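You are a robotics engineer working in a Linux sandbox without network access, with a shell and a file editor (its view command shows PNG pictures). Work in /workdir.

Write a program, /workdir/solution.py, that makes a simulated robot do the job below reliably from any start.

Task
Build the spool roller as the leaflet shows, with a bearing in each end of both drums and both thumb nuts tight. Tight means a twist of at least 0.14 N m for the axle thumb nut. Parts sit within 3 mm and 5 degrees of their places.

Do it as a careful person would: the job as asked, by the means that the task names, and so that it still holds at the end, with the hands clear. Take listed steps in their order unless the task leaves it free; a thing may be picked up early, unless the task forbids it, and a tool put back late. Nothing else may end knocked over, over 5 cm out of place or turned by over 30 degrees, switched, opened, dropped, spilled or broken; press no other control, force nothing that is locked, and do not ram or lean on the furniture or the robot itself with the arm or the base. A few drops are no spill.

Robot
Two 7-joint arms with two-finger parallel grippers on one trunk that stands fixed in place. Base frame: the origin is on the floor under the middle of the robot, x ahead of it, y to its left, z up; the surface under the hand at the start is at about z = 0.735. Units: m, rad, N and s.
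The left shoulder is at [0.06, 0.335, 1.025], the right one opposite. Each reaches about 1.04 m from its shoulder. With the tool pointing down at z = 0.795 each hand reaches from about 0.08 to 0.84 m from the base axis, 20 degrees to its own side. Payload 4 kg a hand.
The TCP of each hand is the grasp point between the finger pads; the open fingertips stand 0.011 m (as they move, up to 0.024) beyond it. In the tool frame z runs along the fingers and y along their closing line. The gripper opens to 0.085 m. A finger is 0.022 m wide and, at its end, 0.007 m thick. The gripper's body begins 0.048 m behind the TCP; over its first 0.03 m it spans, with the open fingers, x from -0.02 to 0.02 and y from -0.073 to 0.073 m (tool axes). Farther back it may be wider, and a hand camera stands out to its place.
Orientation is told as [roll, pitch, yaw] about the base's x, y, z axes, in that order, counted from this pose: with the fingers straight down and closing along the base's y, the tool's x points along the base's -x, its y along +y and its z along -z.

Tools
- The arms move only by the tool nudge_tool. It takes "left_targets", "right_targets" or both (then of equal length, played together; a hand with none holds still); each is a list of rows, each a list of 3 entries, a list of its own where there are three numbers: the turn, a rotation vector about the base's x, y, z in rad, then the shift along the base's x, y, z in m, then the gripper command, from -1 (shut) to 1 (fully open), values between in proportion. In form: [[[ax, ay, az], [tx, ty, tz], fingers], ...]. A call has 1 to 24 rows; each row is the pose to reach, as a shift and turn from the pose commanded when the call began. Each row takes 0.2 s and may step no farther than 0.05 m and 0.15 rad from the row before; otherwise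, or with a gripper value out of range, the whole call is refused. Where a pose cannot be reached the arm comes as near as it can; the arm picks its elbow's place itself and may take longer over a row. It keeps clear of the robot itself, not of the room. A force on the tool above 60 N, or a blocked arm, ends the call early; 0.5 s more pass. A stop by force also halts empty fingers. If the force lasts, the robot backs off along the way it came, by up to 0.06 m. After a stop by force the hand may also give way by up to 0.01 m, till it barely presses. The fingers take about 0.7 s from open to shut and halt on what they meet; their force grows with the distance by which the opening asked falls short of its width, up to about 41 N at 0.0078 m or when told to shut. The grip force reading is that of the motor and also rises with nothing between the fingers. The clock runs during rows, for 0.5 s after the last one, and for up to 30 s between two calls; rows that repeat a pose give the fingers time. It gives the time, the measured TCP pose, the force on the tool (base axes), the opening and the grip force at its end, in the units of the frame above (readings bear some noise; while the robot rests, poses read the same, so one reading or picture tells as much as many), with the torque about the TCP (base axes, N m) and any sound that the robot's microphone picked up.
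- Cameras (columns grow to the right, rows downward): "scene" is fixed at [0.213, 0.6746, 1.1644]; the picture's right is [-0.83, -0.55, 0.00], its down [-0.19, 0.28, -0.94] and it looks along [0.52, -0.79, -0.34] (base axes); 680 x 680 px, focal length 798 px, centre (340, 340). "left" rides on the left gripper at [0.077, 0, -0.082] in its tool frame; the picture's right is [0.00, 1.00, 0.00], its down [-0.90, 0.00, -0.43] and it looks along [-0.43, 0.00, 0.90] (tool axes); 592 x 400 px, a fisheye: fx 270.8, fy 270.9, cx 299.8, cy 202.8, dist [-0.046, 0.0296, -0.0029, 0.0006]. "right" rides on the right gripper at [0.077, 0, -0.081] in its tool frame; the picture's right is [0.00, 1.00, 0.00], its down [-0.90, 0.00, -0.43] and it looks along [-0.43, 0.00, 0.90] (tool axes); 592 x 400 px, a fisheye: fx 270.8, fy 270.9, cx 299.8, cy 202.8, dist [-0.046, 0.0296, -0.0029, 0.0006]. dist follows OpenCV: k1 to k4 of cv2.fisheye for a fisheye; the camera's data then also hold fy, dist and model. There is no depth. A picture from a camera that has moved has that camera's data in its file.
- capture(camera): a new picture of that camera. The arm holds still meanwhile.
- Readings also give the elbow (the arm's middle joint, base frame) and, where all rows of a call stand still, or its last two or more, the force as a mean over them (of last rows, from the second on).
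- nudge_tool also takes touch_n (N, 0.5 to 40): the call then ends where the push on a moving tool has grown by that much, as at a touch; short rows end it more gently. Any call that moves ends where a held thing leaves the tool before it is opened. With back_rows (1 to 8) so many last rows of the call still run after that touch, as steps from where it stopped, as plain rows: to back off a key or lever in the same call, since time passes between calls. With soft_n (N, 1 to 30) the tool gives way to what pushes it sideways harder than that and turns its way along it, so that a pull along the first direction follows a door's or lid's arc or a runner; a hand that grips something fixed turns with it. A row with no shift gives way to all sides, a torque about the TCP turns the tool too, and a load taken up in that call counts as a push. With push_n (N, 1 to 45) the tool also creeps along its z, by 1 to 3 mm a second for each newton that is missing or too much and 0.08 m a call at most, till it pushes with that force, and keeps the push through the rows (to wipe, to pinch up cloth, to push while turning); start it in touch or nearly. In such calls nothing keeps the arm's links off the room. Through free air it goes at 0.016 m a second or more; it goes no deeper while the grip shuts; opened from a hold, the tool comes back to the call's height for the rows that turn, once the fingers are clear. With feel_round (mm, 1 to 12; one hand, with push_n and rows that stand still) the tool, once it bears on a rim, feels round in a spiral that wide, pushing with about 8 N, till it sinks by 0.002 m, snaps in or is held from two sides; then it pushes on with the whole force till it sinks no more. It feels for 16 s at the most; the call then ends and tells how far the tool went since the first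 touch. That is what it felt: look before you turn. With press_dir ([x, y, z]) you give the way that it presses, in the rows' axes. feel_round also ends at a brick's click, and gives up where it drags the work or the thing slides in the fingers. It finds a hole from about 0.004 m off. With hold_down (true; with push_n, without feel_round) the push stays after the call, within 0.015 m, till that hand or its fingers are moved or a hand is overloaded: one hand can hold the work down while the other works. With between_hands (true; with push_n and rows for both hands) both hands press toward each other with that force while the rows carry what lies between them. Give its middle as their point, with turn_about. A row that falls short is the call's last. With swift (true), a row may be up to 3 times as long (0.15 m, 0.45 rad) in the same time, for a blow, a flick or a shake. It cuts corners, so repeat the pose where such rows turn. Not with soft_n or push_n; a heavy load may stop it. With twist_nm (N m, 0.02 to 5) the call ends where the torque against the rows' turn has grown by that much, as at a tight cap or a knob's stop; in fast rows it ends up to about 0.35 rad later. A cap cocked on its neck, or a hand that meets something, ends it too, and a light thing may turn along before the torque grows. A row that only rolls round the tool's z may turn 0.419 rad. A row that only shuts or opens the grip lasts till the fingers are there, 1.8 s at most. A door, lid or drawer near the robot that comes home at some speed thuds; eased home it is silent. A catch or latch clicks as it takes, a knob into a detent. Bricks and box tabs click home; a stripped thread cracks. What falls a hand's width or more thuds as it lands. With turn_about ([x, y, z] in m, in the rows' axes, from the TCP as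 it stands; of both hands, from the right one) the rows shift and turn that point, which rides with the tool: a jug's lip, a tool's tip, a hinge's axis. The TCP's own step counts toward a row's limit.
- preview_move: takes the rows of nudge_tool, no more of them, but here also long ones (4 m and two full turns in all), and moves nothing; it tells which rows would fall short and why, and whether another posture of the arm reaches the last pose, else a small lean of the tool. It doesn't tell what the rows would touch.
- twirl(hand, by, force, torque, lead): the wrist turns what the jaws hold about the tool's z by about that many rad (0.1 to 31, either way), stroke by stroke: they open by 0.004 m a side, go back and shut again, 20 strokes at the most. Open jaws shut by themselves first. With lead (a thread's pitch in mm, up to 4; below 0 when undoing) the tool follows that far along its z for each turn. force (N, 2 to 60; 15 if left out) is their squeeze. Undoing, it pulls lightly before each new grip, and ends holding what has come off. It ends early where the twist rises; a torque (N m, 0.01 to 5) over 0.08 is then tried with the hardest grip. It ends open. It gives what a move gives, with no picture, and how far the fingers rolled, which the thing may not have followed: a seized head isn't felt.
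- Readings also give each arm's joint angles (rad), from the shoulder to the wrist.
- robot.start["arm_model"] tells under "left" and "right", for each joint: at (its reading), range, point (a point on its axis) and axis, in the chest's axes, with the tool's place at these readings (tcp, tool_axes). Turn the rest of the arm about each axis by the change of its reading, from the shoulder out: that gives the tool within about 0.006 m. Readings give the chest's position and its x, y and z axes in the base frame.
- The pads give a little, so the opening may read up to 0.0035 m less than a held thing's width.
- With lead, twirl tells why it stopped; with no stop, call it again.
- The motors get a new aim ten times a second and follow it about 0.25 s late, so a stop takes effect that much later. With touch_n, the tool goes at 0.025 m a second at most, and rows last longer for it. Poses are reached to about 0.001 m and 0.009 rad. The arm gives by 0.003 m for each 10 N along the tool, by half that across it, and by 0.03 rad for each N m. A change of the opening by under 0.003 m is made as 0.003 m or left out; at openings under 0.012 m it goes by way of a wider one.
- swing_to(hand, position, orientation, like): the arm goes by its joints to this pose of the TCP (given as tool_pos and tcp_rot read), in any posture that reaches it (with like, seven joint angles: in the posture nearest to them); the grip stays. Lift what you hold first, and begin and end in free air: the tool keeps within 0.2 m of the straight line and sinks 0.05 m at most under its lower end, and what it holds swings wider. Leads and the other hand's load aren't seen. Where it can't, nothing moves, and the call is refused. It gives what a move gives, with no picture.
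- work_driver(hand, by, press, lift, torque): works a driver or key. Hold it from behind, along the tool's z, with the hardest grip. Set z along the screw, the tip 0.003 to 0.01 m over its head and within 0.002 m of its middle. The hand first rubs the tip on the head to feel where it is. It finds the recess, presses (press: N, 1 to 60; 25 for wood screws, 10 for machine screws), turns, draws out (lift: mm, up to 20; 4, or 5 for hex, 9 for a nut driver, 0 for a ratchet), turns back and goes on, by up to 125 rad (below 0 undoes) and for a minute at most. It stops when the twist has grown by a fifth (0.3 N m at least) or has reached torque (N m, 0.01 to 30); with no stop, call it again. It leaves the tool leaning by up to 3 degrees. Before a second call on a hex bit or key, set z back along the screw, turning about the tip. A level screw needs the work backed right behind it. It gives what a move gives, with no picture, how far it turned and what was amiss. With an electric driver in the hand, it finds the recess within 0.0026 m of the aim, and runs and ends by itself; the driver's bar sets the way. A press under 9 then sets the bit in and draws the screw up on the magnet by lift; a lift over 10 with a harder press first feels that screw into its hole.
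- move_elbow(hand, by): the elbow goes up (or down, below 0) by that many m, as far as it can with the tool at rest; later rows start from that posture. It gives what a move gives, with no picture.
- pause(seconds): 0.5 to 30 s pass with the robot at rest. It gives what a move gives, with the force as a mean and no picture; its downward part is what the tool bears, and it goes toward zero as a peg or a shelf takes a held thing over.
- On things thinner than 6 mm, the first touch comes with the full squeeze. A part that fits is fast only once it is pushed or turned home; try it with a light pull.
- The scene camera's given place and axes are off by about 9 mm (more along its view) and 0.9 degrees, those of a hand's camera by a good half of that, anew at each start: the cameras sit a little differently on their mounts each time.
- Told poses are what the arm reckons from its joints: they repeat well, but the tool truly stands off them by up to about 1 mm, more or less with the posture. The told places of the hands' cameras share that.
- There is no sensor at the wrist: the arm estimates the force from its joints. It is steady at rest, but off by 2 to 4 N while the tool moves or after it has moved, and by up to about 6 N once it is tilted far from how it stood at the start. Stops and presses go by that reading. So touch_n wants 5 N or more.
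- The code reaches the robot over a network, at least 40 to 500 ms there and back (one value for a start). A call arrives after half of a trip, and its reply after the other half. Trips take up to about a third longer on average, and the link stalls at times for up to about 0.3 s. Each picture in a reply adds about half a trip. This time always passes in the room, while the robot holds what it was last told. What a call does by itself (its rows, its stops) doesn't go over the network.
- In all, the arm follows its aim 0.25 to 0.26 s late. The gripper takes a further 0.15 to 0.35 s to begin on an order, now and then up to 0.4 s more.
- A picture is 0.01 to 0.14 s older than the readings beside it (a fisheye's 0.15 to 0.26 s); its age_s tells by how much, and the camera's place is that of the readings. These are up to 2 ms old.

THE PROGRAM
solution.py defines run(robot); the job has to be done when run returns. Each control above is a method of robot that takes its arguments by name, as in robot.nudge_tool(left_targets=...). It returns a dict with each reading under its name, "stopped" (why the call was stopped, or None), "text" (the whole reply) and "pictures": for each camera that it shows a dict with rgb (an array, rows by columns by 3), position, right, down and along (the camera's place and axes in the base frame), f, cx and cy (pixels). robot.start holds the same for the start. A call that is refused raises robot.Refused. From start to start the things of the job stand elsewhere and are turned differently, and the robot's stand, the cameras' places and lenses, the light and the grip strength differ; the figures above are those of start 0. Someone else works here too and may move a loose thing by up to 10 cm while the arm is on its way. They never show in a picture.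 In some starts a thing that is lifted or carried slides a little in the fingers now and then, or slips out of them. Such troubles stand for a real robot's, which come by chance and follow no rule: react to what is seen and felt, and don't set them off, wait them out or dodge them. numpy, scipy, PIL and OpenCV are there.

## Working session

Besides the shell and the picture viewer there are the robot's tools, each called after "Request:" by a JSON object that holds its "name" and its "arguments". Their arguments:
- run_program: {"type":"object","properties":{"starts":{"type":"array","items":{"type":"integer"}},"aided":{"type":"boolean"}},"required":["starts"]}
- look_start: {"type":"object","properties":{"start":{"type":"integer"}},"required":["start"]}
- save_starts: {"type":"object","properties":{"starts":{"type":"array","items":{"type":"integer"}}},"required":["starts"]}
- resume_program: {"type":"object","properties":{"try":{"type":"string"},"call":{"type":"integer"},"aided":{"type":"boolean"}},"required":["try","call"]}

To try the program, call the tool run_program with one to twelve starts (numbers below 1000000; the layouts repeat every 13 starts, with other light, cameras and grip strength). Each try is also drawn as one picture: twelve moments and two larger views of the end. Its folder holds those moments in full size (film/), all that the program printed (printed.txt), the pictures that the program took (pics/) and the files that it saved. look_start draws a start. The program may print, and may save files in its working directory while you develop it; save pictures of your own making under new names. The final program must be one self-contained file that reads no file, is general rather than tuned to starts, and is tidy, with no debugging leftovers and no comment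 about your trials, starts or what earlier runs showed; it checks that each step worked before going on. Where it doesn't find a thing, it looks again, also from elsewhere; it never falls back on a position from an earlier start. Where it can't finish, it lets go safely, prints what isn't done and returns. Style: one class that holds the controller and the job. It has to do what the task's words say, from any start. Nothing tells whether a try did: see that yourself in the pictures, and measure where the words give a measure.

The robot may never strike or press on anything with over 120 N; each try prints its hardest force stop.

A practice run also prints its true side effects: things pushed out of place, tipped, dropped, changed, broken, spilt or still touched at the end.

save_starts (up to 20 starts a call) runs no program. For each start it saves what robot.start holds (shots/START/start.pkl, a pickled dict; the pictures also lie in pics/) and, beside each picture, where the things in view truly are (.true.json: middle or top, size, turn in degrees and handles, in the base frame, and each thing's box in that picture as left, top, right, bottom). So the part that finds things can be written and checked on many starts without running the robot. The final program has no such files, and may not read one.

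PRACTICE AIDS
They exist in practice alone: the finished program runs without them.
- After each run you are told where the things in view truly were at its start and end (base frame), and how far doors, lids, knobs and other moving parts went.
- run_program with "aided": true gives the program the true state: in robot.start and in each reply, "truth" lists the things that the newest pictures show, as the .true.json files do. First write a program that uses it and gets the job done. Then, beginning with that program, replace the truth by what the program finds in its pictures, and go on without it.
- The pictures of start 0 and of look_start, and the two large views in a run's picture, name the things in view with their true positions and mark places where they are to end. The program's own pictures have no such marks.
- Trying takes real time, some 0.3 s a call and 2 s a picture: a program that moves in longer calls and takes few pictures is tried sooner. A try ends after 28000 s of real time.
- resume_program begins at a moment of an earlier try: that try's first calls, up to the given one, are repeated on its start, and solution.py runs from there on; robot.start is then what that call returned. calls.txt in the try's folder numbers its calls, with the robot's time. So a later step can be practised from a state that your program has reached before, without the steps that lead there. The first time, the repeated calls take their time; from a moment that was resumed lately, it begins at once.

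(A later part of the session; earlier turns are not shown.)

```bash
cd /workdir && sed -n 330,811p src/e_builder.py
```

```text
        def dislike(pose):
            askew = np.linalg.norm(twist_between(self.workplace @ grip, pose)[3:]) * (part.colour == ORANGE)
            return 2 * askew + np.linalg.norm(twist_between(self.aim[hand], pose)[3:]) * (part is self.held[hand])

        balls, solids = hand_balls(hold[2] * MM), self.obstacles(part)
        beneath = np.vstack([solids[:2], solids[np.linalg.norm(solids[:, :2] - goals[0][:2, 3], axis=1) < 3 * MM]])
        on_axle = max(BOARD + (AXLE_TIP - 1.5) * MM - goals[0][2, 3] + part.height / 2, 0)
        for lift in np.arange(0, min(on_axle, 25 * MM) + 1e-6, 0.5 * MM):
            if gaps(hand, shifted(goals[0] @ grip, lift * UP), balls, beneath).min() > 1.1 * MM:
                poses = [shifted(goal @ grip, lift * UP) for goal in goals]
                return cheapest(hand, poses, np.vstack([balls, hand_balls((hold[2] + 12) * MM)]), solids, dislike,
                                [self.load_balls(part, grip)])
        return np.inf, None

    def failures(self, pose):
        """What it costs to try a pose again that has not led to a grip."""
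        return 4 * sum(near(pose, failed, 15 * MM, 0.3) for failed in self.failed)

    def plan_move(self, parts, goals, tilts, hands=HANDS, spare_hold=None):
        """The best way to take one of the parts to one of the goal poses, or None."""
        best = SimpleNamespace(cost=np.inf)
        rolls = (0, 3, -3, 6, -6, 10, -10) if parts and parts[0].colour == ORANGE else (0,)
        for part, roll, (tilt, cost), flip in product(parts, rolls, tilts.items(), (1, -1)):
            hold = spare_hold or hold_of(part)
            poses = spun(part.pose[:3, 3]) if hold in ROUGH_HOLDS else same_poses(part)
            lean = tilt_of(poses[0]) if len(poses) > 1 else 0
            last_tilt = tilt + flip * (lean - tilt_of(goals[0]))
            if not -42 < last_tilt < 63 or (flip < 0 and len(poses) > 1 and lean == 0):
                continue
            rotation = turn([np.radians(roll), 0, 0]) @ pointing(90 - 90 * flip, tilt + flip * lean)
            rests = [(poses[0], support_under(self.board, poses[0][:3, 3], all_solids(self.things(part)))),
                     (goals[0], floor_under(self.board, goals[0][:3, 3]) - 4 * MM)]
            grip_cost, grip = design_grip(hold, rotation, rests)
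            cost += grip_cost + ((last_tilt - tilt) / 90) ** 2 + (roll / 5) ** 2
            for hand in hands if cost < best.cost else ():
                balls = np.vstack([hand_balls(hold[2] * MM), hand_balls((hold[2] + 16) * MM)])
                pick_cost, pick = cheapest(hand, [pose @ grip for pose in poses], balls, self.obstacles(part),
                                           self.failures, [self.load_balls(part, grip)])
                if cost + pick_cost < best.cost:
                    total = cost + pick_cost + self.plan_placing(hand, part, grip, goals, hold)[0]
                    if total < best.cost:
                        best = SimpleNamespace(cost=total, hand=hand, part=part, grip=grip, pick=pick, hold=hold, goals=goals)
        return best if np.isfinite(best.cost) else None

    def pick(self, move):
        hand, part, width = move.hand, move.part, move.hold[2] * MM
        part.pose, part.hold = move.pick @ np.linalg.inv(move.grip), move.hold
        part.leeway = leeway_of((8, 8, 0.05), (0.02, 0.02, 10 if part.colour == ORANGE else 0.02))
        if not is_level(part.pose):
            part.leeway = leeway_of((4, 4, 0.3), (2, 2, 3))
        rough = move.hold in ROUGH_HOLDS
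        self.opening[hand] = width + 16 * MM
        self.failed.append(move.pick)
        self.travel(hand, raised(move.pick, self.body(hand)))
        for height in (35 * MM, 0):
            if not rough:
                self.measure(part, self.look(hand))
            pose = part.pose @ move.grip
            self.follow(hand, [shifted(pose, max(self.aim[hand][2, 3] - pose[2, 3], height) * UP)])
            self.approach(hand, shifted(pose, height * UP), part.kind)
        lay = part.pose
        self.forget(part)
        self.grasp(hand, width, part.kind, (21 if rough else 7.5) * MM)
        self.held[hand], part.pose, part.grip = part, lay, np.linalg.inv(lay) @ self.tool(hand)
        self.failed.clear()
        self.rise(hand)

    def free_spots(self, part, lean, hands=HANDS):
        """Poses with that lean in which the part can rest in the open, and be taken again by one of the hands."""
        def easy(pose):
            return min(cheapest(hand, [pose @ FROM_TOP], hand_balls(0.04), solids)[0] for hand in HANDS) < 2

        spots = np.array(list(product(np.arange(0.46, 0.75, 0.02), np.arange(-0.3, 0.31, 0.02), [BOARD])))
        size, solids = np.linalg.norm(part.solids[:, :6], axis=1).max(), self.obstacles(part)
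        floors = floor_under(self.board, spots[:, None] + circle(size + 15 * MM, 8)[0])
        room = distances(spots, np.vstack([solids[2:], self.bad_spots])).min(1) - size
        reaches = {hand: np.linalg.norm((spots - SHOULDER[hand])[:, :2], axis=1) for hand in HANDS}
        costs = np.maximum(*reaches.values()) + 5 * np.maximum(0.06 - room, 0)
        costs[(np.ptp(floors, axis=1) > 0) | (np.min([reaches[hand] for hand in hands], 0) > 0.68)] = np.inf
        spots[:, 2] = floors[:, 0] + (part.radius if lean == 90 else part.height / 2)
        poses = [pose for spot in spots[np.argsort(costs)[:24:3]] for pose in spun(spot, lean)]
        return list(filter(easy, poses)) or poses if lean == 90 else poses

    def set_down(self, hand, goals):
        part = self.held[hand]
        cost, pose = self.plan_placing(hand, part, part.grip, goals, part.hold)
        if pose is None:
            raise RuntimeError(f"there is no place to put the {part.kind} down")
        self.travel(hand, raised(pose, self.body(hand)))
        self.feel(hand, shifted(pose, -1 * MM * UP), 6)
        if self.tool(hand)[2, 3] > pose[2, 3] + max(15 * MM, part.height / 2):
            self.bad_spots = np.vstack([self.bad_spots, placed(part.solids, pose @ np.linalg.inv(part.grip))])
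            raise RuntimeError(f"the {part.kind} met something as it was put down")
        self.release(hand)
        self.rise(hand)
        self.find_again(part, part.pose)

    def put_back(self):
        for hand, part in self.held.items():
            if part is not None:
                self.set_down(hand, self.free_spots(part, 90 * round(tilt_of(part.pose) / 90)))

    def plan_rearranging(self, parts, hands):
        """A move to where the hands take a part more easily, as far the right way up as one grip can turn it."""
        kind = parts[0].kind
        ways = [(lean, None) for lean in {"nut": (0, 90, 180), "loose cheek": (0,)}.get(kind, (0, 180, 90))]
        for lean, hold in ways + [(0, hold) for hold in SPARE_HOLDS[kind]]:
            moves = [self.plan_move([part], self.free_spots(part, lean, hands), TURNING_TILTS, HANDS, hold) for part in parts]
            if any(moves):
                return min(filter(None, moves), key=lambda move: move.cost)
        return None

    def shove(self, part, hands):
        """Pushes a part that no hand can take along with the fingertips, if it can to where one can."""
        lay, others, choices = part.pose, self.obstacles(part)[1:], []
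        for (start, shift, after), hand in product(pushes(part), HANDS):
            start[2] = floor_under(self.board, np.array([start, start + shift])).max() + 2 * MM
            solids = np.vstack([self.obstacles()] + [placed(others, frame(-share * shift)) for share in (0.33, 0.67, 1)])
            poses = [pose for back in (8 * MM, 16 * MM)
                     for pose in fingertips_at(start - back * unit(shift), 0.008, heading(shift) + np.arange(90, 271, 15))]
            cost, pose = cheapest(hand, poses, hand_balls(0.008), solids,
                                  lambda pose: strain(hand, shifted(pose, shift)) + self.failures(pose))
            balls = as_balls(placed(part.solids, after))
            room = (distances(balls[:, :3], others[1:]) - balls[:, 3:]).min()
            if pose is not None:
                jams = room < -2 * MM and near(lay, after, 1)
                cost += 200 * np.hypot(*(after[:2, 3] - (0.55, 0))) - 100 * np.clip(room, 0, 0.04) + 30 * jams
                choices.append(SimpleNamespace(cost=cost, hand=hand, pose=pose, shift=shift, after=after))
        if not choices:
            raise RuntimeError(f"no hand can reach the {part.kind}")
        choices.sort(key=lambda push: push.cost)
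        for push in choices[:8] + choices[:1]:
            part.pose = push.after
            if self.plan_rearranging([part], hands):
                break
        part.pose, hand, self.opening[push.hand] = lay, push.hand, 0.008
        self.failed.append(push.pose)
        self.travel(hand, raised(push.pose, self.body(hand)))
        self.approach(hand, push.pose, part.kind)
        self.feel(hand, shifted(push.pose, push.shift), 8)
        self.follow(hand, [shifted(self.aim[hand], -0.2 * push.shift)])
        self.rise(hand)
        self.find_again(part, push.after)

    def rearrange(self, parts, hands):
        move = self.plan_rearranging(parts, hands)
        if move:
            self.pick(move)
            self.set_down(move.hand, move.goals)
        else:
            self.shove(parts[0], hands)

    def lies_ready(self, part):
        return (is_level(part.pose) and (part.kind != "nut" or part.pose[2, 2] > 0)
                and abs(rest_gap(part, self.board, all_solids(self.things(part)))) < 3 * MM)

    def fetch(self, seat, goals, tilts, hands=HANDS):
        """Takes a part for the seat, first any that is in the way, in a grip that can bring it to a goal."""
        for hand in hands:
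            if self.held[hand] is not None:
                return hand
        self.put_back()
        parts = [part for part in self.things() if part.kind == seat.kind]
        roller = all_solids([self.base])
        parts = [part for part in parts if distances(part.pose[None, :3, 3], roller).min() < 30 * MM] or parts
        for _ in range(6):
            move = self.plan_move(list(filter(self.lies_ready, parts)), goals, tilts, hands)
            if move:
                self.pick(move)
                return move.hand
            self.rearrange(parts, hands)
        raise RuntimeError(f"no grip brings a {seat.kind} to its place")

    # ------------------------------------------------------------ fitting parts

    def seat_poses(self, seat, azimuths=AZIMUTHS, lift=0.0):
        pose = self.base.pose @ frame(seat.place + lift * UP)
        return [pose] if seat.kind == "loose cheek" else spun(pose[:3, 3], 0, azimuths)

    def fitting_pose(self, hand, goals):
        part = self.held[hand]
        cost, pose = self.plan_placing(hand, part, part.grip, goals, part.hold)
        if pose is None:
            raise RuntimeError(f"the {part.kind} can't be brought to its place in this grip")
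        return pose

    def sight(self, hand, above):
        """A look from beside the pose, from where the hand and its load hide least of the roller."""
        def hiddenness(pose):
            view = SimpleNamespace(picture=self.cameras[hand], pose=pose @ self.mount[hand])
            mine = np.vstack([hand_solids(self.width(hand)), placed(part.solids, np.linalg.inv(part.grip))])
            return 10 * (1 - unhidden(view, outline, np.vstack([placed(mine, pose), other])).mean())

        part, other = self.held[hand], self.hand_in_place(OTHER[hand])
        outline = apply(self.base.pose, self.base.edges[::5, :3])
        poses = [above] + [shifted(above, offset) for offset in circle(45 * MM, 8)[0]]
        cost, pose = cheapest(hand, poses, self.body(hand), np.vstack([self.obstacles(), other]), hiddenness)
        self.travel(hand, above if pose is None else pose)
        return self.look(hand)

    def line_up(self, hand, goals):
        """Measures the held part and the roller in one picture; gives the pose at which to let the part go."""
        view = self.sight(hand, raised(self.fitting_pose(hand, goals()), self.body(hand)))
        self.measure(self.base, view)
        self.measure_held(hand, view)
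        return self.fitting_pose(hand, goals())

    def lower_onto_axle(self, hand, seat, goals):
        """Just above the axle's tip, the arm's lag is made up for; a part that lands on the tip is tried again."""
        part = self.held[hand]
        for offset in [np.zeros(3), np.zeros(3), *circle(1.2 * MM, 3)[0]]:
            pose = shifted(self.line_up(hand, goals), offset)
            self.travel(hand, raised(pose, self.body(hand)))
            tip = apply(self.base.pose, AXLE_TIP * MM * UP)[2] + part.height / 2
            released = (pose @ np.linalg.inv(part.grip))[2, 3]
            poised = shifted(pose, (tip + 4 * MM - released) * UP)
            if self.feel(hand, poised, 6):
                lag = twist_between(self.tool(hand), poised) * (1, 1, 0, 1, 1, 1)
                last = shifted(pose, -3 * MM * UP * (released < goals()[0][2, 3] + 0.2 * MM))
                if not self.follow(hand, [nudged(poised, lag), nudged(last, lag)], touch_n=6):
                    self.feel(hand, nudged(last, lag), 6)
            if part.pose[2, 3] < released + max(1.5 * MM, 0.4 * (tip - released)):
                seat.part = part
                return
            if part.pose[2, 3] > tip + 1 * MM:
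                part.grip = np.linalg.inv(shifted(part.pose, (tip - part.pose[2, 3]) * UP)) @ self.tool(hand)
            self.rise(hand)
        raise RuntimeError(f"the {part.kind} doesn't go onto its axle")

    def check_seat(self, seat):
        """Looks how high the part sits on its axle; True if it is home."""
        part, views = seat.part, []
        part.pose = self.base.pose @ frame(seat.place)
        lifts = np.arange(0, (AXLE_TIP + 12) * MM - seat.place[2], 4 * MM)
        for _ in range(2):
            views.append(self.watch(part.pose[:3, 3] + part.height / 2 * UP, views))
            self.measure(self.base, views[-1])
            home = self.base.pose @ frame(seat.place)
            best = max((self.refit(part, views[-1], (4, 2, 2), pose=shifted(home, lift * UP), leeway=ON_AXLE)
                        for lift in lifts), key=evidence)
            if best.match > 0.4:
                part.pose = best.pose
                if best.pose[2, 3] < home[2, 3] + 2.2 * MM:
                    return True
        if best.match <= 0.4:
            self.unseat(seat, "isn't on its axle")
        return False

    def unseat(self, seat, why):
        self.forget(seat.part)
        seat.part = None
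        raise RuntimeError(f"the {seat.kind} {why}")

    def join(self, seat):
        self.base.solids = np.vstack([self.base.solids, placed(seat.part.solids, frame(seat.place))])
        self.base.edges = np.vstack([self.base.edges, placed_edges(seat.part.edges, frame(seat.place))])
        self.parts = [part for part in self.parts if part is not seat.part]
        seat.done = True

    def press_home(self, seat):
        """Presses a part that has stuck on its axle down with the fingertips."""
        part, solids = seat.part, self.obstacles(seat.part)
        opening = 0.022 if part.kind == "drum" else 0.013
        top = part.pose[:3, 3] + (part.height / 2 + 2 * MM) * UP
        choices = [(*cheapest(hand, fingertips_at(top, opening), hand_balls(opening), solids), hand) for hand in HANDS]
        cost, pose, hand = min(choices, key=lambda choice: choice[0])
        if pose is None:
            raise RuntimeError(f"no hand can press the {part.kind} home")
        self.opening[hand] = opening
        self.travel(hand, raised(pose, self.body(hand)))
        depth = part.pose[2, 3] - self.seat_poses(seat)[0][2, 3] + 8 * MM
        self.feel(hand, shifted(pose, -depth * UP), 12)
        self.rise(hand)

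    def fit_plain_part(self, seat):
        if seat.part is None:
            hand = self.fetch(seat, self.seat_poses(seat), FITTING_TILTS[seat.kind])
            self.lower_onto_axle(hand, seat, lambda: self.seat_poses(seat))
            self.release(hand)
            self.rise(hand)
        for may_press in (True, True, False):
            if self.check_seat(seat):
                return
            if may_press:
                self.press_home(seat)
        self.unseat(seat, "sticks on its axle")

    # ------------------------------------------------------------ the thumb nuts

    def plan_stroke(self, seat):
        """The hand, its tilt and grip, and the azimuths, clockwise, through which it can turn the nut."""
        home = self.seat_poses(seat)[0]
        hand = "left" if home[1, 3] > self.base.pose[1, 3] else "right"
        balls, solids, strokes = hand_balls(0.036), self.obstacles(seat.part), []
        facing = heading(home[:3, 3] - SHOULDER[hand])
        for tilt in (0, 12, 20, 28):
            cost, grip = design_grip(HOLDS["nut"], pointing(0, tilt), [(home, home[2, 3] - 7.5 * MM)])
            load = [self.load_balls(MODELS["nut"], grip)]
            azimuths = [facing + swing for swing in range(150, -151, -STROKE_STEP)]
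            usable = [np.isfinite(cheapest(hand, [pose @ grip], balls, solids, load=load)[0])
                      for pose in self.seat_poses(seat, azimuths)]
            runs = [[azimuth for azimuth, _ in run] for good, run in groupby(zip(azimuths, usable), lambda pair: pair[1]) if good]
            strokes += [SimpleNamespace(hand=hand, tilt=tilt, grip=grip, azimuths=run) for run in runs if len(run) > 5]
        if not strokes:
            raise RuntimeError("no hand can turn the nut where the roller stands")
        return max(strokes, key=lambda stroke: 10 * len(stroke.azimuths) - stroke.tilt)

    def steady(self, seat, stroke):
        """Holds the drum on the other axle, clear of the hand that turns, and keeps it from drifting."""
        hand = OTHER[stroke.hand]
        self.opening[hand] = 0.056
        middle = apply(self.base.pose, (-seat.place[0], 0, 35 * MM))
        swept = [placed(hand_solids(0.036), pose @ stroke.grip) for pose in self.seat_poses(seat, stroke.azimuths[::3])]
        poses = [frame(middle, pointing(azimuth, tilt)) @ frame((0, 0, -12 * MM))
                 for azimuth, tilt in product(AZIMUTHS, (50, 58, 66))]
        balls = np.vstack([hand_balls(0.038), hand_balls(0.056)])
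        cost, pose = cheapest(hand, poses, balls, np.vstack([self.obstacles()] + swept), straight=True)
        if pose is None:
            raise RuntimeError("no hand can hold the roller")
        self.travel(hand, raised(pose, balls, -pose[:3, 2]))
        grip = np.linalg.inv(self.base.pose) @ pose
        self.measure(self.base, self.look(hand))
        pose = self.base.pose @ grip
        self.follow(hand, [raised(pose, balls, -pose[:3, 2])])
        self.steadying = hand
        self.approach(hand, pose, "drum")
        self.grasp(hand, 30 * MM, "drum")
        drift = apply(self.base.pose, -seat.place) - apply(self.workplace, -seat.place)
        self.follow(hand, [shifted(pose, -drift)])
        self.base.pose = shifted(self.base.pose, -drift)

    def stop_steadying(self):
        hand = self.steadying
        if hand is not None:
            self.set_fingers(hand, 0.056)
            self.rise(hand, -self.aim[hand][:3, 2])
            self.steadying = None

    def twists(self, hand, unloaded):
        """The twist on the nut, as the turning hand feels it and as the steadying hand does."""
        holder = OTHER[hand]
        push = np.subtract(self.reading[holder + "_force"], unloaded[holder + "_force"])
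        lever = self.tool(holder)[:3, 3] - self.tool(hand)[:3, 3]
        return self.reading[hand + "_torque"][2] - unloaded[hand + "_torque"][2], -np.cross(lever, push)[2]

    def turn_nut(self, hand, nut, grip, azimuths):
        """Turns the nut in the fingers through the azimuths, following its thread; False if it resists."""
        unloaded, home = self.reading, self.base.pose[2, 3] + STEPS[-1][3] * MM
        for first in range(1, len(azimuths), 4):
            poses = []
            for azimuth in azimuths[first:first + 4]:
                nut.pose[2, 3] = max(nut.pose[2, 3] - PITCH * STROKE_STEP / 360, home)
                poses += spun(nut.pose[:3, 3], 0, [azimuth])
            arrived = self.follow(hand, [pose @ grip for pose in poses], twist_nm=0.6)
            push = np.subtract(self.reading[hand + "_force"], unloaded[hand + "_force"])
            if not arrived or self.twists(hand, unloaded)[1] > 0.12 or np.hypot(*push[:2]) > 6:
                return False
        return True

    def regrip_nut(self, seat, stroke, azimuth):
        """Takes the nut anew at that azimuth, and keeps this end of the roller from drifting."""
        hand, nut = stroke.hand, seat.part
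        if self.opening[hand] == 0:
            self.set_fingers(hand, 0.036)
        start = azimuth_of(hand, self.aim[hand])
        azimuths = np.linspace(start, azimuth, 2 + int(abs(azimuth - start) / (7.5 if stroke.tilt else 22)))
        poses = [pose @ stroke.grip for pose in spun(nut.pose[:3, 3], 0, azimuths)]
        self.follow(hand, poses[:1])
        if not self.follow(hand, poses[1:], turning=0.14 if stroke.tilt else 0.4):
            raise RuntimeError(f"the {hand} hand can't turn back round the nut")
        self.grasp(hand, HOLDS["nut"][2] * MM, "nut")
        drift = (nut.pose[:3, 3] - apply(self.workplace, seat.place)) * (1, 1, 0)
        nut.pose = shifted(nut.pose, -drift)
        self.follow(hand, [shifted(poses[-1], -drift)])

    def tighten(self, seat, stroke):
        """Turns the nut a little, the fingers closing across the roller, which bears that best; gives the twist."""
        start = max(stroke.azimuths[:-4], key=lambda a: abs(leaning(a - 18, 0)[:, 0] @ self.base.pose[:3, 0]))
        self.regrip_nut(seat, stroke, start)
        unloaded, felt = self.reading, []
        for pose in spun(seat.part.pose[:3, 3], 0, start - np.arange(3, 37, 3)):
            self.follow(stroke.hand, [pose @ stroke.grip])
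            felt.append(np.mean(self.twists(stroke.hand, unloaded)))
        return sorted(felt)[-3]

    def start_nut(self, seat, stroke):
        """Sets a nut on the axle's tip and gives it its first turn."""
        def on_tip():
            return self.seat_poses(seat, stroke.azimuths[:3], (AXLE_TIP + 7) * MM - seat.place[2])

        for part in self.things(self.base, *self.held.values()):
            self.find_again(part, part.pose)
        hand = self.fetch(seat, on_tip(), {stroke.tilt: 0}, [stroke.hand])
        self.steady(seat, stroke)
        self.lower_onto_axle(hand, seat, on_tip)
        self.held[hand], seat.part.pose = None, on_tip()[0]
        start = azimuth_of(hand, self.aim[hand])
        self.turn_nut(hand, seat.part, seat.part.grip, [azimuth for azimuth in stroke.azimuths if azimuth < start + 5])

    def return_to_nut(self, seat, stroke):
        self.steady(seat, stroke)
        self.opening[stroke.hand] = 0.036
        seat.part.pose[:2, 3] = apply(self.base.pose, seat.place)[:2]
        pose = spun(seat.part.pose[:3, 3], 0, stroke.azimuths[:1])[0] @ stroke.grip
        self.travel(stroke.hand, raised(pose, self.body(stroke.hand)))
        self.approach(stroke.hand, pose, "nut")

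    def fit_nut(self, seat):
        stroke = self.plan_stroke(seat)
        if seat.part is None:
            self.start_nut(seat, stroke)
        elif not (self.check_seat(seat) and seat.tight):
            self.return_to_nut(seat, stroke)
        else:
            return
        hand, nut, free, seat.tight = stroke.hand, seat.part, True, False
        for _ in range(4 + 250 // len(stroke.azimuths)):
            self.set_fingers(hand, 0.036)
            if seat.tight:
                break
            self.measure(self.base, self.look(hand))
            nut.pose[:2, 3] = apply(self.base.pose, seat.place)[:2]
            if free:
                self.regrip_nut(seat, stroke, stroke.azimuths[0])
                free = self.turn_nut(hand, nut, stroke.grip, stroke.azimuths)
            else:
                twist, free = self.tighten(seat, stroke), True
                seat.tight = twist > 0.6 * TIGHT and (twist + self.tighten(seat, stroke)) / 2 > TIGHT
        self.make_safe()
        if not (self.check_seat(seat) and seat.tight):
            raise RuntimeError("the nut isn't tight yet")

    # ------------------------------------------------------------ the job

    def make_safe(self):
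        """Lets go of the roller and leaves both hands above the parts."""
        for hand in sorted(HANDS, key=lambda hand: hand == self.steadying):
            if hand == self.steadying:
                self.stop_steadying()
                continue
            if self.held[hand] is None and self.opening[hand] == 0:
                self.release(hand)
            self.rise(hand)

    def complete(self, seat):
        troubles = []
        while len(troubles) < 24 and max(map(troubles.count, troubles), default=0) < 7:
            try:
                self.make_safe()
                if self.base.pose is not None:
                    self.put_back()
                self.take_stock(seat, afresh=len(troubles) % 3 == 2)
                (self.fit_nut if seat.kind == "nut" else self.fit_plain_part)(seat)
                self.join(seat)
                return print(f"{seat.name}: in place")
            except (RuntimeError, self.robot.Refused) as trouble:
                print(f"{seat.name}: {trouble}")
                troubles.append(str(trouble))
        raise RuntimeError(f"gave up on the {seat.name}")

    def build(self):
        try:
            self.survey()
            for seat in self.seats:
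                self.complete(seat)
        except (RuntimeError, self.robot.Refused) as trouble:
            print(trouble)
        for _ in range(3):
            try:
                self.make_safe()
                self.put_back()
                for hand in HANDS:
                    self.park(hand)
                break
            except (RuntimeError, self.robot.Refused) as trouble:
                print(trouble)
        missing = [seat.name for seat in self.seats if not seat.done]
        print("Not done: " + ", ".join(missing) if missing else "The spool roller is built.")


def run(robot):
    RollerBuilder(robot).build()
```

```bash
cd /workdir && cat src/z_dev.py; cat rs.sh ev.sh lg.sh; cat mock.py; cat t34.py; cat sv.py
```

```text
# ==== DEV ONLY ====
import pickle, sys, time, traceback, os
np.set_printoptions(suppress=True, precision=4, linewidth=220)
_LOG = open("dev.log", "w", buffering=1)
_SHOTS = []
_print = print
def _log(*a): _print(*a, file=_LOG)
def print(*a): _print(*a); _log("PRINT", *a)
def _ptxt(hand, T):
    az = azimuth_of(hand, T); d = turn(np.radians(az) * UP)[:, 0]
    return "%s az %.0f tilt %.0f" % (np.round(T[:3, 3], 4), az, np.degrees(np.arctan2(T[:3, 2] @ d, -T[2, 2])))
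class Dev(RollerBuilder):
    truth = None
    drop_due = False
    def follow(self, hand, poses, turning=0.14, **stops):
        goal = poses[-1] if poses else self.aim[hand]
        if self.drop_due and self.held[hand] is not None and sys._getframe(1).f_code.co_name == "go" and self.rng.uniform() < CHANCE and (not NEAR or sys._getframe(3).f_code.co_name == "sight"):
            self.drop_due -= 1; share = self.rng.choice([0, self.rng.uniform(), self.rng.uniform(), 1]); n = int(round(share * len(poses)))
            if NEAR:
                seat = next(s for s in self.seats if not s.done); P = (poses[-1] @ np.linalg.inv(self.held[hand].grip))[:3, 3]
                off = apply(self.base.pose, seat.place) - P + self.rng.uniform(-NEAR, NEAR, 3); off[2] = 0
                poses = poses + [shifted(poses[-1], off)]; goal = poses[-1]; n = len(poses)
            if poses[:n]: RollerBuilder.follow(self, hand, poses[:n])
            _log("    INJECTED DROP at", _ptxt(hand, self.aim[hand]), "share %.2f" % share)
            self.opening[hand] = self.width(hand) + 0.009
            RollerBuilder.follow(self, hand, (poses[n:] + [goal] * 5)[:5], 0.14)
            self.opening[hand] = 0
            poses = [self.aim[hand]] * 4
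        try:
            return RollerBuilder.follow(self, hand, poses, turning, **stops)
        finally:
            r = self.reading; e = twist_between(goal, self.tool(hand))
            _log("  %6.1f %-9s %s %s err %s %.3f w %.1f f %.0f F %s Tz %.2f %s %s" % (r["time"], sys._getframe(1 + (sys._getframe(1).f_code.co_name == "feel")).f_code.co_name[:9], hand[0], _ptxt(hand, self.tool(hand)), np.round(e[:3] * 1e3, 1), np.linalg.norm(e[3:]), self.width(hand) * 1e3, r[hand + "_finger_force"], r[hand + "_force"], r[hand + "_torque"][2],
                 (r["stopped"] or "")[:110], {k: v for k, v in r.items() if not k.startswith(("left", "right", "chest")) and k not in ("text", "time", "stopped", "truth", "pictures", "arm_model")} or ""))
    def look(self, hand):
        self.note(self.robot.pause(seconds=0.5))
        r = self.robot.capture(camera=hand); self.truth = r.get("truth")
        v = self.view_of(r["pictures"][hand], self.tool(hand) @ self.mount[hand])
        _SHOTS.append(dict(view=v, hand=hand, truth=self.truth, things=[copy_of(t) for t in self.things()], board=self.board.pose, tool=self.tool(hand), mount=self.mount[hand]))
        _log("  look #%d %s (%s) elbow %s q %s" % (len(_SHOTS) - 1, hand, sys._getframe(1).f_code.co_name, self.reading[hand + "_elbow"], self.reading[hand + "_joint angles"]))
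        return v
    def vs_truth(self, thing):
        names = {"bearing": "drum bearing", "drum": "roller drum", "nut": "axle thumb nut"}
        c = [t for t in self.truth or [] if t["name"] == names.get(thing.kind, thing.kind)]
        if not c or thing.pose is None: return ""
        p = apply(thing.pose, (0, -0.004 * (thing.colour == ORANGE), 0.0445 * (thing.kind == "axle cheek")))
        t = min(c, key=lambda t: np.linalg.norm(p - t["centre"]))
        return "TRUE err %s tilt %s yaw %s" % (np.round((p - t["centre"]) * 1e3, 1), t["tilt"], t["yaw"])
    def show(self, tag, thing, before=None):
        if thing.pose is None: return _log("    ", tag, thing.kind, None)
        d = "" if before is None else "moved %s %s" % (np.round(twist_between(before, thing.pose)[:3] * 1e3, 1), np.round(np.degrees(twist_between(before, thing.pose)[3:]), 1))
        _log("    %s %s match %.2f at %s lean %.1f yaw %.1f %s %s" % (tag, thing.kind, thing.match, np.round(thing.pose[:3, 3], 4), tilt_of(thing.pose), heading(thing.pose[:3, 0]), d, self.vs_truth(thing)))
    def refit(self, thing, view, reaches, **changes):
        t = RollerBuilder.refit(self, thing, view, reaches, **changes); self.trials.append(t); return t
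    trials = []
    def measure(self, thing, view):
        before = thing.pose; _SHOTS[-1]["things"] = [copy_of(t) for t in self.things()]
        try: RollerBuilder.measure(self, thing, view); _SHOTS[-1]["things"] = [copy_of(t) for t in self.things()]
        finally: self.show("measure" if thing.pose is not None else "MISSED", self.trials[-1], before)
    def measure_held(self, hand, view):
        part = self.held[hand]; before = part.pose
        try: RollerBuilder.measure_held(self, hand, view); _SHOTS[-1]["things"] = [copy_of(t) for t in self.things()]
        finally:
            for t in self.trials[-2:]: self.show("held" if t.pose is part.pose else " (no)", t, before)
    def adopt(self, thing, found):
        RollerBuilder.adopt(self, thing, found); thing.match = found.match; self.show("adopt", thing)
    def check_seat(self, seat):
        ok = None
        try: ok = RollerBuilder.check_seat(self, seat); return ok
        finally:
            n = len(np.arange(0, (AXLE_TIP + 12) * MM - seat.place[2], 4 * MM))
            if self.base.pose is not None: self.show("seat %s" % ok, max(self.trials[-n:], key=evidence), self.base.pose @ frame(seat.place))
            _SHOTS[-1]["things"] = [copy_of(t) for t in self.things()]
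    def plan_move(self, parts, goals, tilts, hands=HANDS, rough_hold=None):
        t = time.process_time(); m = RollerBuilder.plan_move(self, parts, goals, tilts, hands, rough_hold)
        _log("    plan %.1fs to lean %.0f%s" % (time.process_time() - t, tilt_of(goals[0]), " ROUGH" * bool(rough_hold)), m and ("%s %s cost %.2f %s point %s" % (m.part.kind, m.hand, m.cost, _ptxt(m.hand, m.pick), np.round(apply(np.linalg.inv(m.grip), np.multiply(m.hold[0], MM)) * 1e3, 1))))
        return m
    def plan_stroke(self, seat):
        s = RollerBuilder.plan_stroke(self, seat); _log("    stroke", s.hand, s.tilt, round(s.azimuths[0]), round(s.azimuths[-1])); return s
    def twists(self, hand, unloaded):
        t = RollerBuilder.twists(self, hand, unloaded); _log("    twists %.2f %.2f" % t); return t
    def shove(self, part, hands):
        _log("    DRAG", part.kind, np.round(part.pose[:3, 3], 4)); RollerBuilder.shove(self, part, hands)
    def press_home(self, seat):
        _log("    PRESS plan"); RollerBuilder.press_home(self, seat)
    def unwind(self, hand):
        _log("    UNWIND", hand, self.reading[hand + "_joint angles"])
        RollerBuilder.unwind(self, hand); _log("    UNWOUND", _ptxt(hand, self.tool(hand)), self.reading[hand + "_joint angles"], self.reading["stopped"])
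    def complete(self, seat):
        if seat.done: return
        _log("==", seat.name)
        if not RESUME:
            self.note(self.robot.pause(seconds=0.5))
            pickle.dump({k: v for k, v in vars(self).items() if k not in ("robot", "rng")}, open("state_%s.pkl" % seat.name.replace(" ", "_"), "wb"))
            _log("STATE", seat.name, self.reading["time"])
        if not hasattr(self, "rng"): self.rng = np.random.default_rng(SEED + int(self.cameras["scene"]["rgb"].sum()) % 100000)
        self.drop_due = DROPS.count(seat.kind)
        if seat.name == STOP_AT: raise RuntimeError("dev stop")
        if not seat.done: RollerBuilder.complete(self, seat)
    def survey(self):
        if not RESUME: RollerBuilder.survey(self)
STOP_AT = None
DROPS, SEED, RESUME, CHANCE, NEAR = (), 0, None, 0.55, 0
def run(robot):
    if RESUME:
        b = Dev.__new__(Dev); b.__dict__.update(pickle.load(open(RESUME, "rb"))); b.robot = robot; b.failed = []
        _log("RESUMED", b.reading["time"], robot.start["time"])
    else: b = Dev(robot)
    try: b.build()
    except Exception:
        _log(traceback.format_exc()); _print(traceback.format_exc()[-700:])
    finally:
        _log("END", b.reading["time"], "cpu", time.process_time())
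        for s in _SHOTS: s["view"].picture = {k: v for k, v in s["view"].picture.items()}
        pickle.dump(_SHOTS, open("shots.pkl", "wb"))
#!/bin/bash
# rs.sh run "seat name" ['extra']  : builds a resuming program and tells the call number
t=$(grep "STATE $2 " runs/$1/dev.log | awk '{print $NF}')
./build.sh "RESUME='/workdir/runs/$1/state_${2// /_}.pkl'; $3"
grep -E " $t s pause" runs/$1/calls.txt
#!/bin/bash
# ev.sh run : events only
r=${1:-$(ls runs | tail -1)}; grep -E "PRINT|plan|adopt|MISS|INJ|UNW|DRAG|Error|seat " runs/$r/dev.log | sed -E 's/ +/ /g; s/\[ /[/g' | uniq | cut -c1-${W:-150} | head -${2:-45}
#!/bin/bash
# lg.sh run "seat name" [nlines] [skip]
awk -v s="== $2" 'index($0,s)==1{f=1} f' runs/$1/dev.log | sed -E 's/ elbow \[.*//; s/stopped in row ([0-9]+) \([a-z]+ hand\): the force on the tool changed.*/TOUCH/; s/ +/ /g; s/\[ /[/g' | cut -c1-${W:-175} | tail -n +$((${4:-0}+1)) | head -n ${3:-60}
import pickle, sys, numpy as np
import core
from core import *
np.set_printoptions(suppress=True, precision=4, linewidth=200)
class _U(pickle.Unpickler):
    pass
def shots(run): return pickle.load(open(f'runs/{run}/shots.pkl','rb'))
class R:
    class Refused(Exception): pass
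def builder(run, k=-1):
    S=shots(run); s=S[k]
    r=R(); r.start=pickle.load(open('shots/0/start.pkl','rb'))
    b=RollerBuilder(r); b.board=new_thing('board', s['board'])
    b.base=s['things'][0]; b.parts=s['things'][1:]
    b.mount[s['hand']]=s['mount']
    for p in b.parts:
        if p.stand and abs(p.pose[2,3]-BOARD-p.height/2-p.stand)<1e-3: b.stands=np.vstack([b.stands,placed(STANDS[p.kind],p.pose)])
    return b,S
def ptxt(hand,T):
    if T is None: return None
    az = azimuth_of(hand, T); d = turn(np.radians(az) * UP)[:, 0]
    return "%s az %.0f tilt %.0f" % (np.round(T[:3, 3], 4), az, np.degrees(np.arctan2(T[:3, 2] @ d, -T[2, 2])))
from mock import *
import time, dv, re
def cases(run):
    L=open(f'runs/{run}/dev.log').read().split('\n'); looks=[]
    for l in L:
        m=re.search(r'look #(\d+) \w+ \((\w+)',l)
        if m: looks.append((int(m.group(1)),m.group(2)))
        m=re.search(r'adopt ([a-z ]+) match .* at \[([^\]]*)\] lean (\S+) yaw (\S+) +TRUE .* tilt (\d+)',l)
        if m and looks[-1][1]=='watch': yield m.group(1),np.array(m.group(2).split(),float),float(m.group(4)),int(m.group(5)),[k for k,_ in looks[-2:]]
for run in sys.argv[1:]:
    S=shots(run)
    for kind,p,yaw,tilt,ks in cases(run):
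        if kind=='axle cheek': continue
        views=[S[k]['view'] for k in ks]; board=new_thing('board',S[ks[0]]['board'])
        things=[t for t in S[ks[-1]]['things'] if not (t.kind==kind and np.linalg.norm(t.pose[:3,3]-p)<0.02)]
        others=all_solids(things); th=new_thing(kind); best=best_views(p,views,others)
        g=resting_guesses(th,p,yaw,best[0],board,others)
        f=identify(th,g,best,others)
        if f.leeway is FREE: print(kind,'true',tilt,'free',round(tilt_of(f.pose)),round(f.match,2)); continue
        r=copy_of(f,leeway=FREE); fit([r],best[::-1],others,(6,3,2,2))
        s=copy_of(f); settle(s,board,others); fit([s],best[::-1],others,(3,2,2))
        print('%-11s true %3d | level z %.4f m %.2f | settled z %.4f m %.2f | free z %.4f tilt %5.1f m %.2f  n %d'%(kind,tilt,f.pose[2,3],f.match,s.pose[2,3],s.match,r.pose[2,3],tilt_of(r.pose),r.match,r.expected.sum()))
# sv.py run k1 k2 ... [sc=2] [box=x0,y0,x1,y1] [raw=1] [cols=2]
from mock import *
import dv
a=[x for x in sys.argv[2:] if '=' not in x]; o=dict(x.split('=') for x in sys.argv[2:] if '=' in x)
S=shots(sys.argv[1]); box=eval(o['box']) if 'box' in o else None; ims=[]
for k in a:
    s=S[int(k)]
    ims.append(dv.overlay(s['view'],[] if 'raw' in o else s['things'],sc=float(o.get('sc',2)),box=box,hand='hand' in o))
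dv.sheet(ims,int(o.get('cols',2)))
```

```bash
cd /workdir && ls runs | tail -5; W=160 ./ev.sh 028_start56 110
```

```text
025_start40
026_start40
027_start40
028_start56
028_start60
 adopt axle cheek match 0.92 at [0.73 -0.0699 0.7495] lean 0.0 yaw 90.0 TRUE err [-0. 0.1 -0. ] tilt 0 yaw 90.0
 adopt loose cheek match 0.91 at [0.6097 -0.0701 0.7585] lean 0.0 yaw 90.0 TRUE err [-0.3 -0.1 0.5] tilt 0 yaw 90.0
 adopt drum match 0.92 at [0.5899 -0.294 0.783 ] lean 0.0 yaw 3.2 TRUE err [-0.1 -1. 0. ] tilt 0 yaw -139.0
 adopt drum match 0.94 at [0.6194 0.1253 0.783 ] lean 0.0 yaw 3.7 TRUE err [-0.6 0.3 0. ] tilt 0 yaw -31.0
 adopt bearing match 0.98 at [0.7657 0.0652 0.7565] lean 0.0 yaw -0.0 TRUE err [0.7 0.2 0.5] tilt 0 yaw 90.0
 adopt bearing match 0.97 at [0.7455 0.1255 0.7565] lean 0.0 yaw -0.0 TRUE err [0.5 0.5 0.5] tilt 0 yaw 90.0
 adopt bearing match 0.96 at [0.7649 -0.2048 0.7565] lean 0.0 yaw 0.0 TRUE err [-0.1 0.2 0.5] tilt 0 yaw 90.0
 adopt bearing match 0.95 at [0.7449 -0.265 0.7565] lean 0.0 yaw 0.0 TRUE err [-0.1 -0. 0.5] tilt 0 yaw 90.0
 adopt nut match 0.91 at [0.6902 0.0521 0.753 ] lean 0.0 yaw 8.1 TRUE err [0.2 0.1 0. ] tilt 0 yaw 90.0
 adopt nut match 0.87 at [0.8422 -0.205 0.753 ] lean 0.0 yaw -2.5 TRUE err [0.2 -0. 0. ] tilt 0 yaw -102.0
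 plan 3.2s to lean 0 bearing right cost 5.11 [0.7601 -0.206 0.7749] az 15 tilt 15 point [-0. 0. 19.]
 INJECTED DROP at [0.7323 -0.1324 0.8861] az 15 tilt 15 share 0.49
PRINT lower bearing 1: the bearing slipped out of the right hand
 seat None bearing match 0.21 at [0.7306 -0.1182 0.7873] lean 0.0 yaw 90.1 moved [-0. 0. 30.8] [-0. -0. 0.] TRUE err [-65.4 54.8 38.3] tilt 180 yaw 76.0
PRINT lower bearing 1: the bearing isn't on its axle
 adopt axle cheek match 0.92 at [0.7319 -0.07 0.7495] lean 0.0 yaw 89.9 TRUE err [1.9 -0. 0. ] tilt 0 yaw 90.0
 adopt loose cheek match 0.83 at [0.6106 -0.0705 0.7585] lean 0.0 yaw 90.1 TRUE err [0.6 -0.4 0.5] tilt 0 yaw 90.0
 adopt drum match 0.87 at [0.591 -0.2929 0.783 ] lean 0.0 yaw -4.7 TRUE err [1. 0.1 0. ] tilt 0 yaw -139.0
 adopt drum match 0.91 at [0.6205 0.1252 0.783 ] lean 0.0 yaw -21.6 TRUE err [0.5 0.2 0. ] tilt 0 yaw -31.0
 adopt bearing match 0.92 at [0.7654 0.0658 0.7565] lean 0.0 yaw 0.0 TRUE err [0.4 0.8 0.5] tilt 0 yaw 90.0
 adopt bearing match 0.95 at [0.7452 0.1258 0.7565] lean 0.0 yaw -0.0 TRUE err [0.2 0.8 0.5] tilt 0 yaw 90.0
 UNWIND left [-0.01, 1.218, -1.299, 1.295, -1.857, -0.784, 2.923]
 UNWOUND [0.4701 0.2996 1.15 ] az 0 tilt -0 [0.049, 0.239, -0.028, 1.25, 0.005, 1.656, -0.079] None
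 adopt bearing match 0.91 at [0.7455 -0.2646 0.7565] lean 0.0 yaw 0.0 TRUE err [0.5 0.4 0.5] tilt 0 yaw 90.0
 adopt nut match 0.92 at [0.6899 0.0526 0.753 ] lean 0.0 yaw 1.5 TRUE err [-0.1 0.6 0. ] tilt 0 yaw 90.0
 adopt nut match 0.93 at [0.8425 -0.2044 0.753 ] lean 0.0 yaw -7.5 TRUE err [0.5 0.6 0. ] tilt 0 yaw -102.0
 adopt bearing match 0.87 at [0.7956 -0.1728 0.7495] lean 0.0 yaw -0.0 TRUE err [-0.4 0.2 0.5] tilt 180 yaw 76.0
 plan 3.7s to lean 0 bearing right cost 3.72 [0.7974 -0.1723 0.7733] az 15 tilt 15 point [-8. 0. 22.5]
 INJECTED DROP at [0.7173 -0.1091 0.887 ] az 15 tilt 15 share 0.42
PRINT lower bearing 1: the bearing slipped out of the right hand
 seat None bearing match 0.21 at [0.7311 -0.1178 0.7883] lean 0.0 yaw 90.1 moved [-0. -0. 31.8] [0. -0. -0.] TRUE err [41.1 -15.8 39.3] tilt 0 yaw 66.0
PRINT lower bearing 1: the bearing isn't on its axle
 adopt bearing match 0.87 at [0.6901 -0.101 0.7495] lean 0.0 yaw 0.0 TRUE err [0.1 1. 0.5] tilt 0 yaw 66.0
 plan 1.0s to lean 0 bearing right cost 3.92 [0.692 -0.101 0.7733] az 0 tilt 15 point [-8. 0. 22.5]
 seat True bearing match 0.80 at [0.7313 -0.1196 0.7573] lean 0.0 yaw 90.2 moved [-0. -0.1 0.8] [0. 0. -0.] TRUE err [1.3 0.4 1.3] tilt 0 yaw 72.0
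PRINT lower bearing 1: in place
 plan 2.4s to lean 0 bearing right cost 6.74 [0.7407 -0.2658 0.7749] az 15 tilt 15 point [-0. 0. 19.]
 INJECTED DROP at [0.6996 -0.0416 0.886 ] az 15 tilt 15 share 0.77
PRINT lower bearing 2: the bearing slipped out of the right hand
 plan 2.0s to lean 0 bearing left cost 6.76 [0.7409 0.1283 0.7749] az -30 tilt 15 point [-0. 0. 19.]
 INJECTED DROP at [0.7013 -0.0339 0.8861] az -30 tilt 15 share 0.56
PRINT lower bearing 2: the bearing slipped out of the left hand
 adopt axle cheek match 0.84 at [0.7316 -0.0701 0.7495] lean 0.0 yaw 90.3 TRUE err [1.6 -0. -0. ] tilt 0 yaw 90.0
 adopt loose cheek match 0.85 at [0.6103 -0.0705 0.7585] lean 0.0 yaw 90.1 TRUE err [0.3 -0.5 0.5] tilt 0 yaw 90.0
 adopt drum match 0.88 at [0.591 -0.2928 0.783 ] lean 0.0 yaw 4.4 TRUE err [1. 0.2 0. ] tilt 0 yaw -139.0
 adopt drum match 0.93 at [0.6204 0.1251 0.783 ] lean 0.0 yaw -17.9 TRUE err [0.4 0.1 0. ] tilt 0 yaw -31.0
 adopt bearing match 0.91 at [0.7656 0.0657 0.7565] lean 0.0 yaw 0.0 TRUE err [0.6 0.7 0.5] tilt 0 yaw 90.0
 adopt nut match 0.92 at [0.6904 0.0523 0.753 ] lean 0.0 yaw -5.5 TRUE err [0.4 0.3 0. ] tilt 0 yaw 90.0
 adopt nut match 0.93 at [0.8425 -0.2045 0.753 ] lean 0.0 yaw -5.2 TRUE err [0.5 0.5 0. ] tilt 0 yaw -102.0
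 adopt bearing match 0.94 at [0.7058 -0.0376 0.7565] lean 0.0 yaw -0.0 TRUE err [0.8 0.4 0.5] tilt 0 yaw 89.0
 plan 1.7s to lean 0 bearing right cost 6.67 [0.6949 -0.0406 0.7731] az 15 tilt 37 point [-1. 0. 20.]
 seat False bearing match 0.77 at [0.7308 -0.0206 0.7623] lean 0.0 yaw 90.8 moved [0.1 0.1 5.8] [-0. 0. -0.] TRUE err [0.8 -0.6 -0.7] tilt 0 yaw 89.0
 PRESS plan
 seat False bearing match 0.75 at [0.7309 -0.0204 0.7619] lean 0.0 yaw 90.8 moved [0. -0. 5.4] [0. 0. -0.] TRUE err [1.9 -0.4 -1.1] tilt 0 yaw 89.0
 PRESS plan
 seat False bearing match 0.57 at [0.7296 -0.0193 0.7638] lean 0.0 yaw 91.0 moved [-0.1 0.1 7.4] [-0. -0. 0.] TRUE err [0.6 0.7 0.8] tilt 0 yaw 89.0
PRINT lower bearing 2: the bearing sticks on its axle
 UNWIND left [0.834, 0.525, 0.302, 1.967, -2.323, -0.087, 1.984]
 UNWOUND [0.4703 0.3009 1.1497] az -0 tilt 0 [0.033, 0.232, -0.047, 1.258, 0.012, 1.646, -0.075] None
 plan 0.9s to lean 0 bearing left cost 9.11 [0.7613 0.0681 0.7749] az -30 tilt 15 point [-0. 0. 19.]
 seat False bearing match 0.84 at [0.7302 -0.019 0.7704] lean 0.0 yaw 90.6 moved [-0.1 0.2 13.9] [-0. -0. 0.] TRUE err [0.2 1. 0.4] tilt 0 yaw 119.0
 PRESS plan
 seat False bearing match 0.81 at [0.7308 -0.0192 0.7708] lean 0.0 yaw 90.5 moved [-0.1 0.1 14.3] [-0. -0. -0.] TRUE err [0.8 0.8 0.8] tilt 0 yaw 120.0
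 PRESS plan
 seat False bearing match 0.79 at [0.7305 -0.0191 0.7708] lean 0.0 yaw 90.6 moved [-0.1 0.1 14.3] [-0. -0. -0.] TRUE err [0.5 0.9 0.8] tilt 0 yaw 120.0
PRINT lower bearing 2: the bearing sticks on its axle
PRINT lower bearing 2: no bearing is to be seen
 adopt axle cheek match 0.86 at [0.7322 -0.0704 0.7495] lean 0.0 yaw 90.2 TRUE err [1.2 -0.4 -0. ] tilt 0 yaw 90.0
 adopt loose cheek match 0.83 at [0.6112 -0.0705 0.7585] lean 0.0 yaw 90.1 TRUE err [1.2 -0.5 0.5] tilt 0 yaw 90.0
 adopt drum match 0.88 at [0.5913 -0.2931 0.783 ] lean 0.0 yaw -2.3 TRUE err [1.3 -0.1 0. ] tilt 0 yaw -139.0
 adopt drum match 0.92 at [0.6208 0.1252 0.783 ] lean 0.0 yaw -3.9 TRUE err [0.8 0.2 0. ] tilt 0 yaw -31.0
 adopt nut match 0.91 at [0.6908 0.0524 0.753 ] lean 0.0 yaw 3.8 TRUE err [0.8 0.4 0. ] tilt 0 yaw 90.0
 adopt nut match 0.92 at [0.8423 -0.2045 0.753 ] lean 0.0 yaw 3.0 TRUE err [0.3 0.5 0. ] tilt 0 yaw -102.0
 adopt bearing match 0.68 at [0.6324 -0.0134 0.7401] lean 57.0 yaw -178.7 TRUE err [-97.6 6.6 -15.9] tilt 0 yaw 96.0
 plan 0.0s to lean 0 None
 plan 0.0s to lean 180 None
 plan 0.0s to lean 90 None
 plan 0.0s to lean 0 ROUGH None
 DRAG bearing [0.6324 -0.0134 0.7401]
PRINT lower bearing 2: no hand can reach the bearing
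 plan 0.0s to lean 0 None
 plan 0.0s to lean 180 None
 plan 0.0s to lean 90 None
 plan 0.1s to lean 0 ROUGH None
 DRAG bearing [0.6324 -0.0134 0.7401]
PRINT lower bearing 2: no hand can reach the bearing
 plan 0.0s to lean 0 None
 plan 0.0s to lean 180 None
 plan 0.0s to lean 90 None
 plan 0.1s to lean 0 ROUGH None
 DRAG bearing [0.6324 -0.0134 0.7401]
PRINT lower bearing 2: no hand can reach the bearing
 adopt axle cheek match 0.87 at [0.7321 -0.07 0.7495] lean 0.0 yaw 90.3 TRUE err [1.1 0.1 -0. ] tilt 0 yaw 90.0
 adopt loose cheek match 0.84 at [0.611 -0.0703 0.7585] lean 0.0 yaw 90.2 TRUE err [1. -0.3 0.5] tilt 0 yaw 90.0
 adopt drum match 0.88 at [0.5911 -0.293 0.783 ] lean 0.0 yaw -1.6 TRUE err [1.1 -0. 0. ] tilt 0 yaw -139.0
 adopt drum match 0.91 at [0.6206 0.1252 0.783 ] lean 0.0 yaw 2.3 TRUE err [0.6 0.2 0. ] tilt 0 yaw -31.0
 adopt nut match 0.92 at [0.6905 0.0525 0.753 ] lean 0.0 yaw 0.4 TRUE err [0.5 0.5 0. ] tilt 0 yaw 90.0
 adopt nut match 0.93 at [0.8428 -0.2047 0.753 ] lean 0.0 yaw -7.0 TRUE err [0.8 0.3 0. ] tilt 0 yaw -102.0
PRINT lower bearing 2: no bearing is to be seen
 adopt axle cheek match 0.87 at [0.7319 -0.0699 0.7495] lean 0.0 yaw 90.4 TRUE err [0.9 0.1 -0. ] tilt 0 yaw 90.0
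 adopt loose cheek match 0.85 at [0.611 -0.0701 0.7585] lean 0.0 yaw 90.1 TRUE err [1. -0.1 0.5] tilt 0 yaw 90.0
 adopt drum match 0.90 at [0.591 -0.2929 0.783 ] lean 0.0 yaw -1.0 TRUE err [1. 0.1 0. ] tilt 0 yaw -139.0
 adopt drum match 0.90 at [0.6207 0.1253 0.783 ] lean 0.0 yaw -26.5 TRUE err [0.7 0.3 0. ] tilt 0 yaw -31.0
 adopt nut match 0.93 at [0.6905 0.053 0.753 ] lean 0.0 yaw 0.1 TRUE err [0.5 1. 0. ] tilt 0 yaw 90.0
 adopt nut match 0.92 at [0.8425 -0.2046 0.753 ] lean 0.0 yaw -6.6 TRUE err [0.5 0.4 0. ] tilt 0 yaw -102.0
PRINT lower bearing 2: no bearing is to be seen
PRINT gave up on the lower bearing 2
PRINT Not done: lower bearing 2, drum 1, drum 2, upper bearing 1, upper bearing 2, loose cheek, thumb nut 1, thumb nut 2
```

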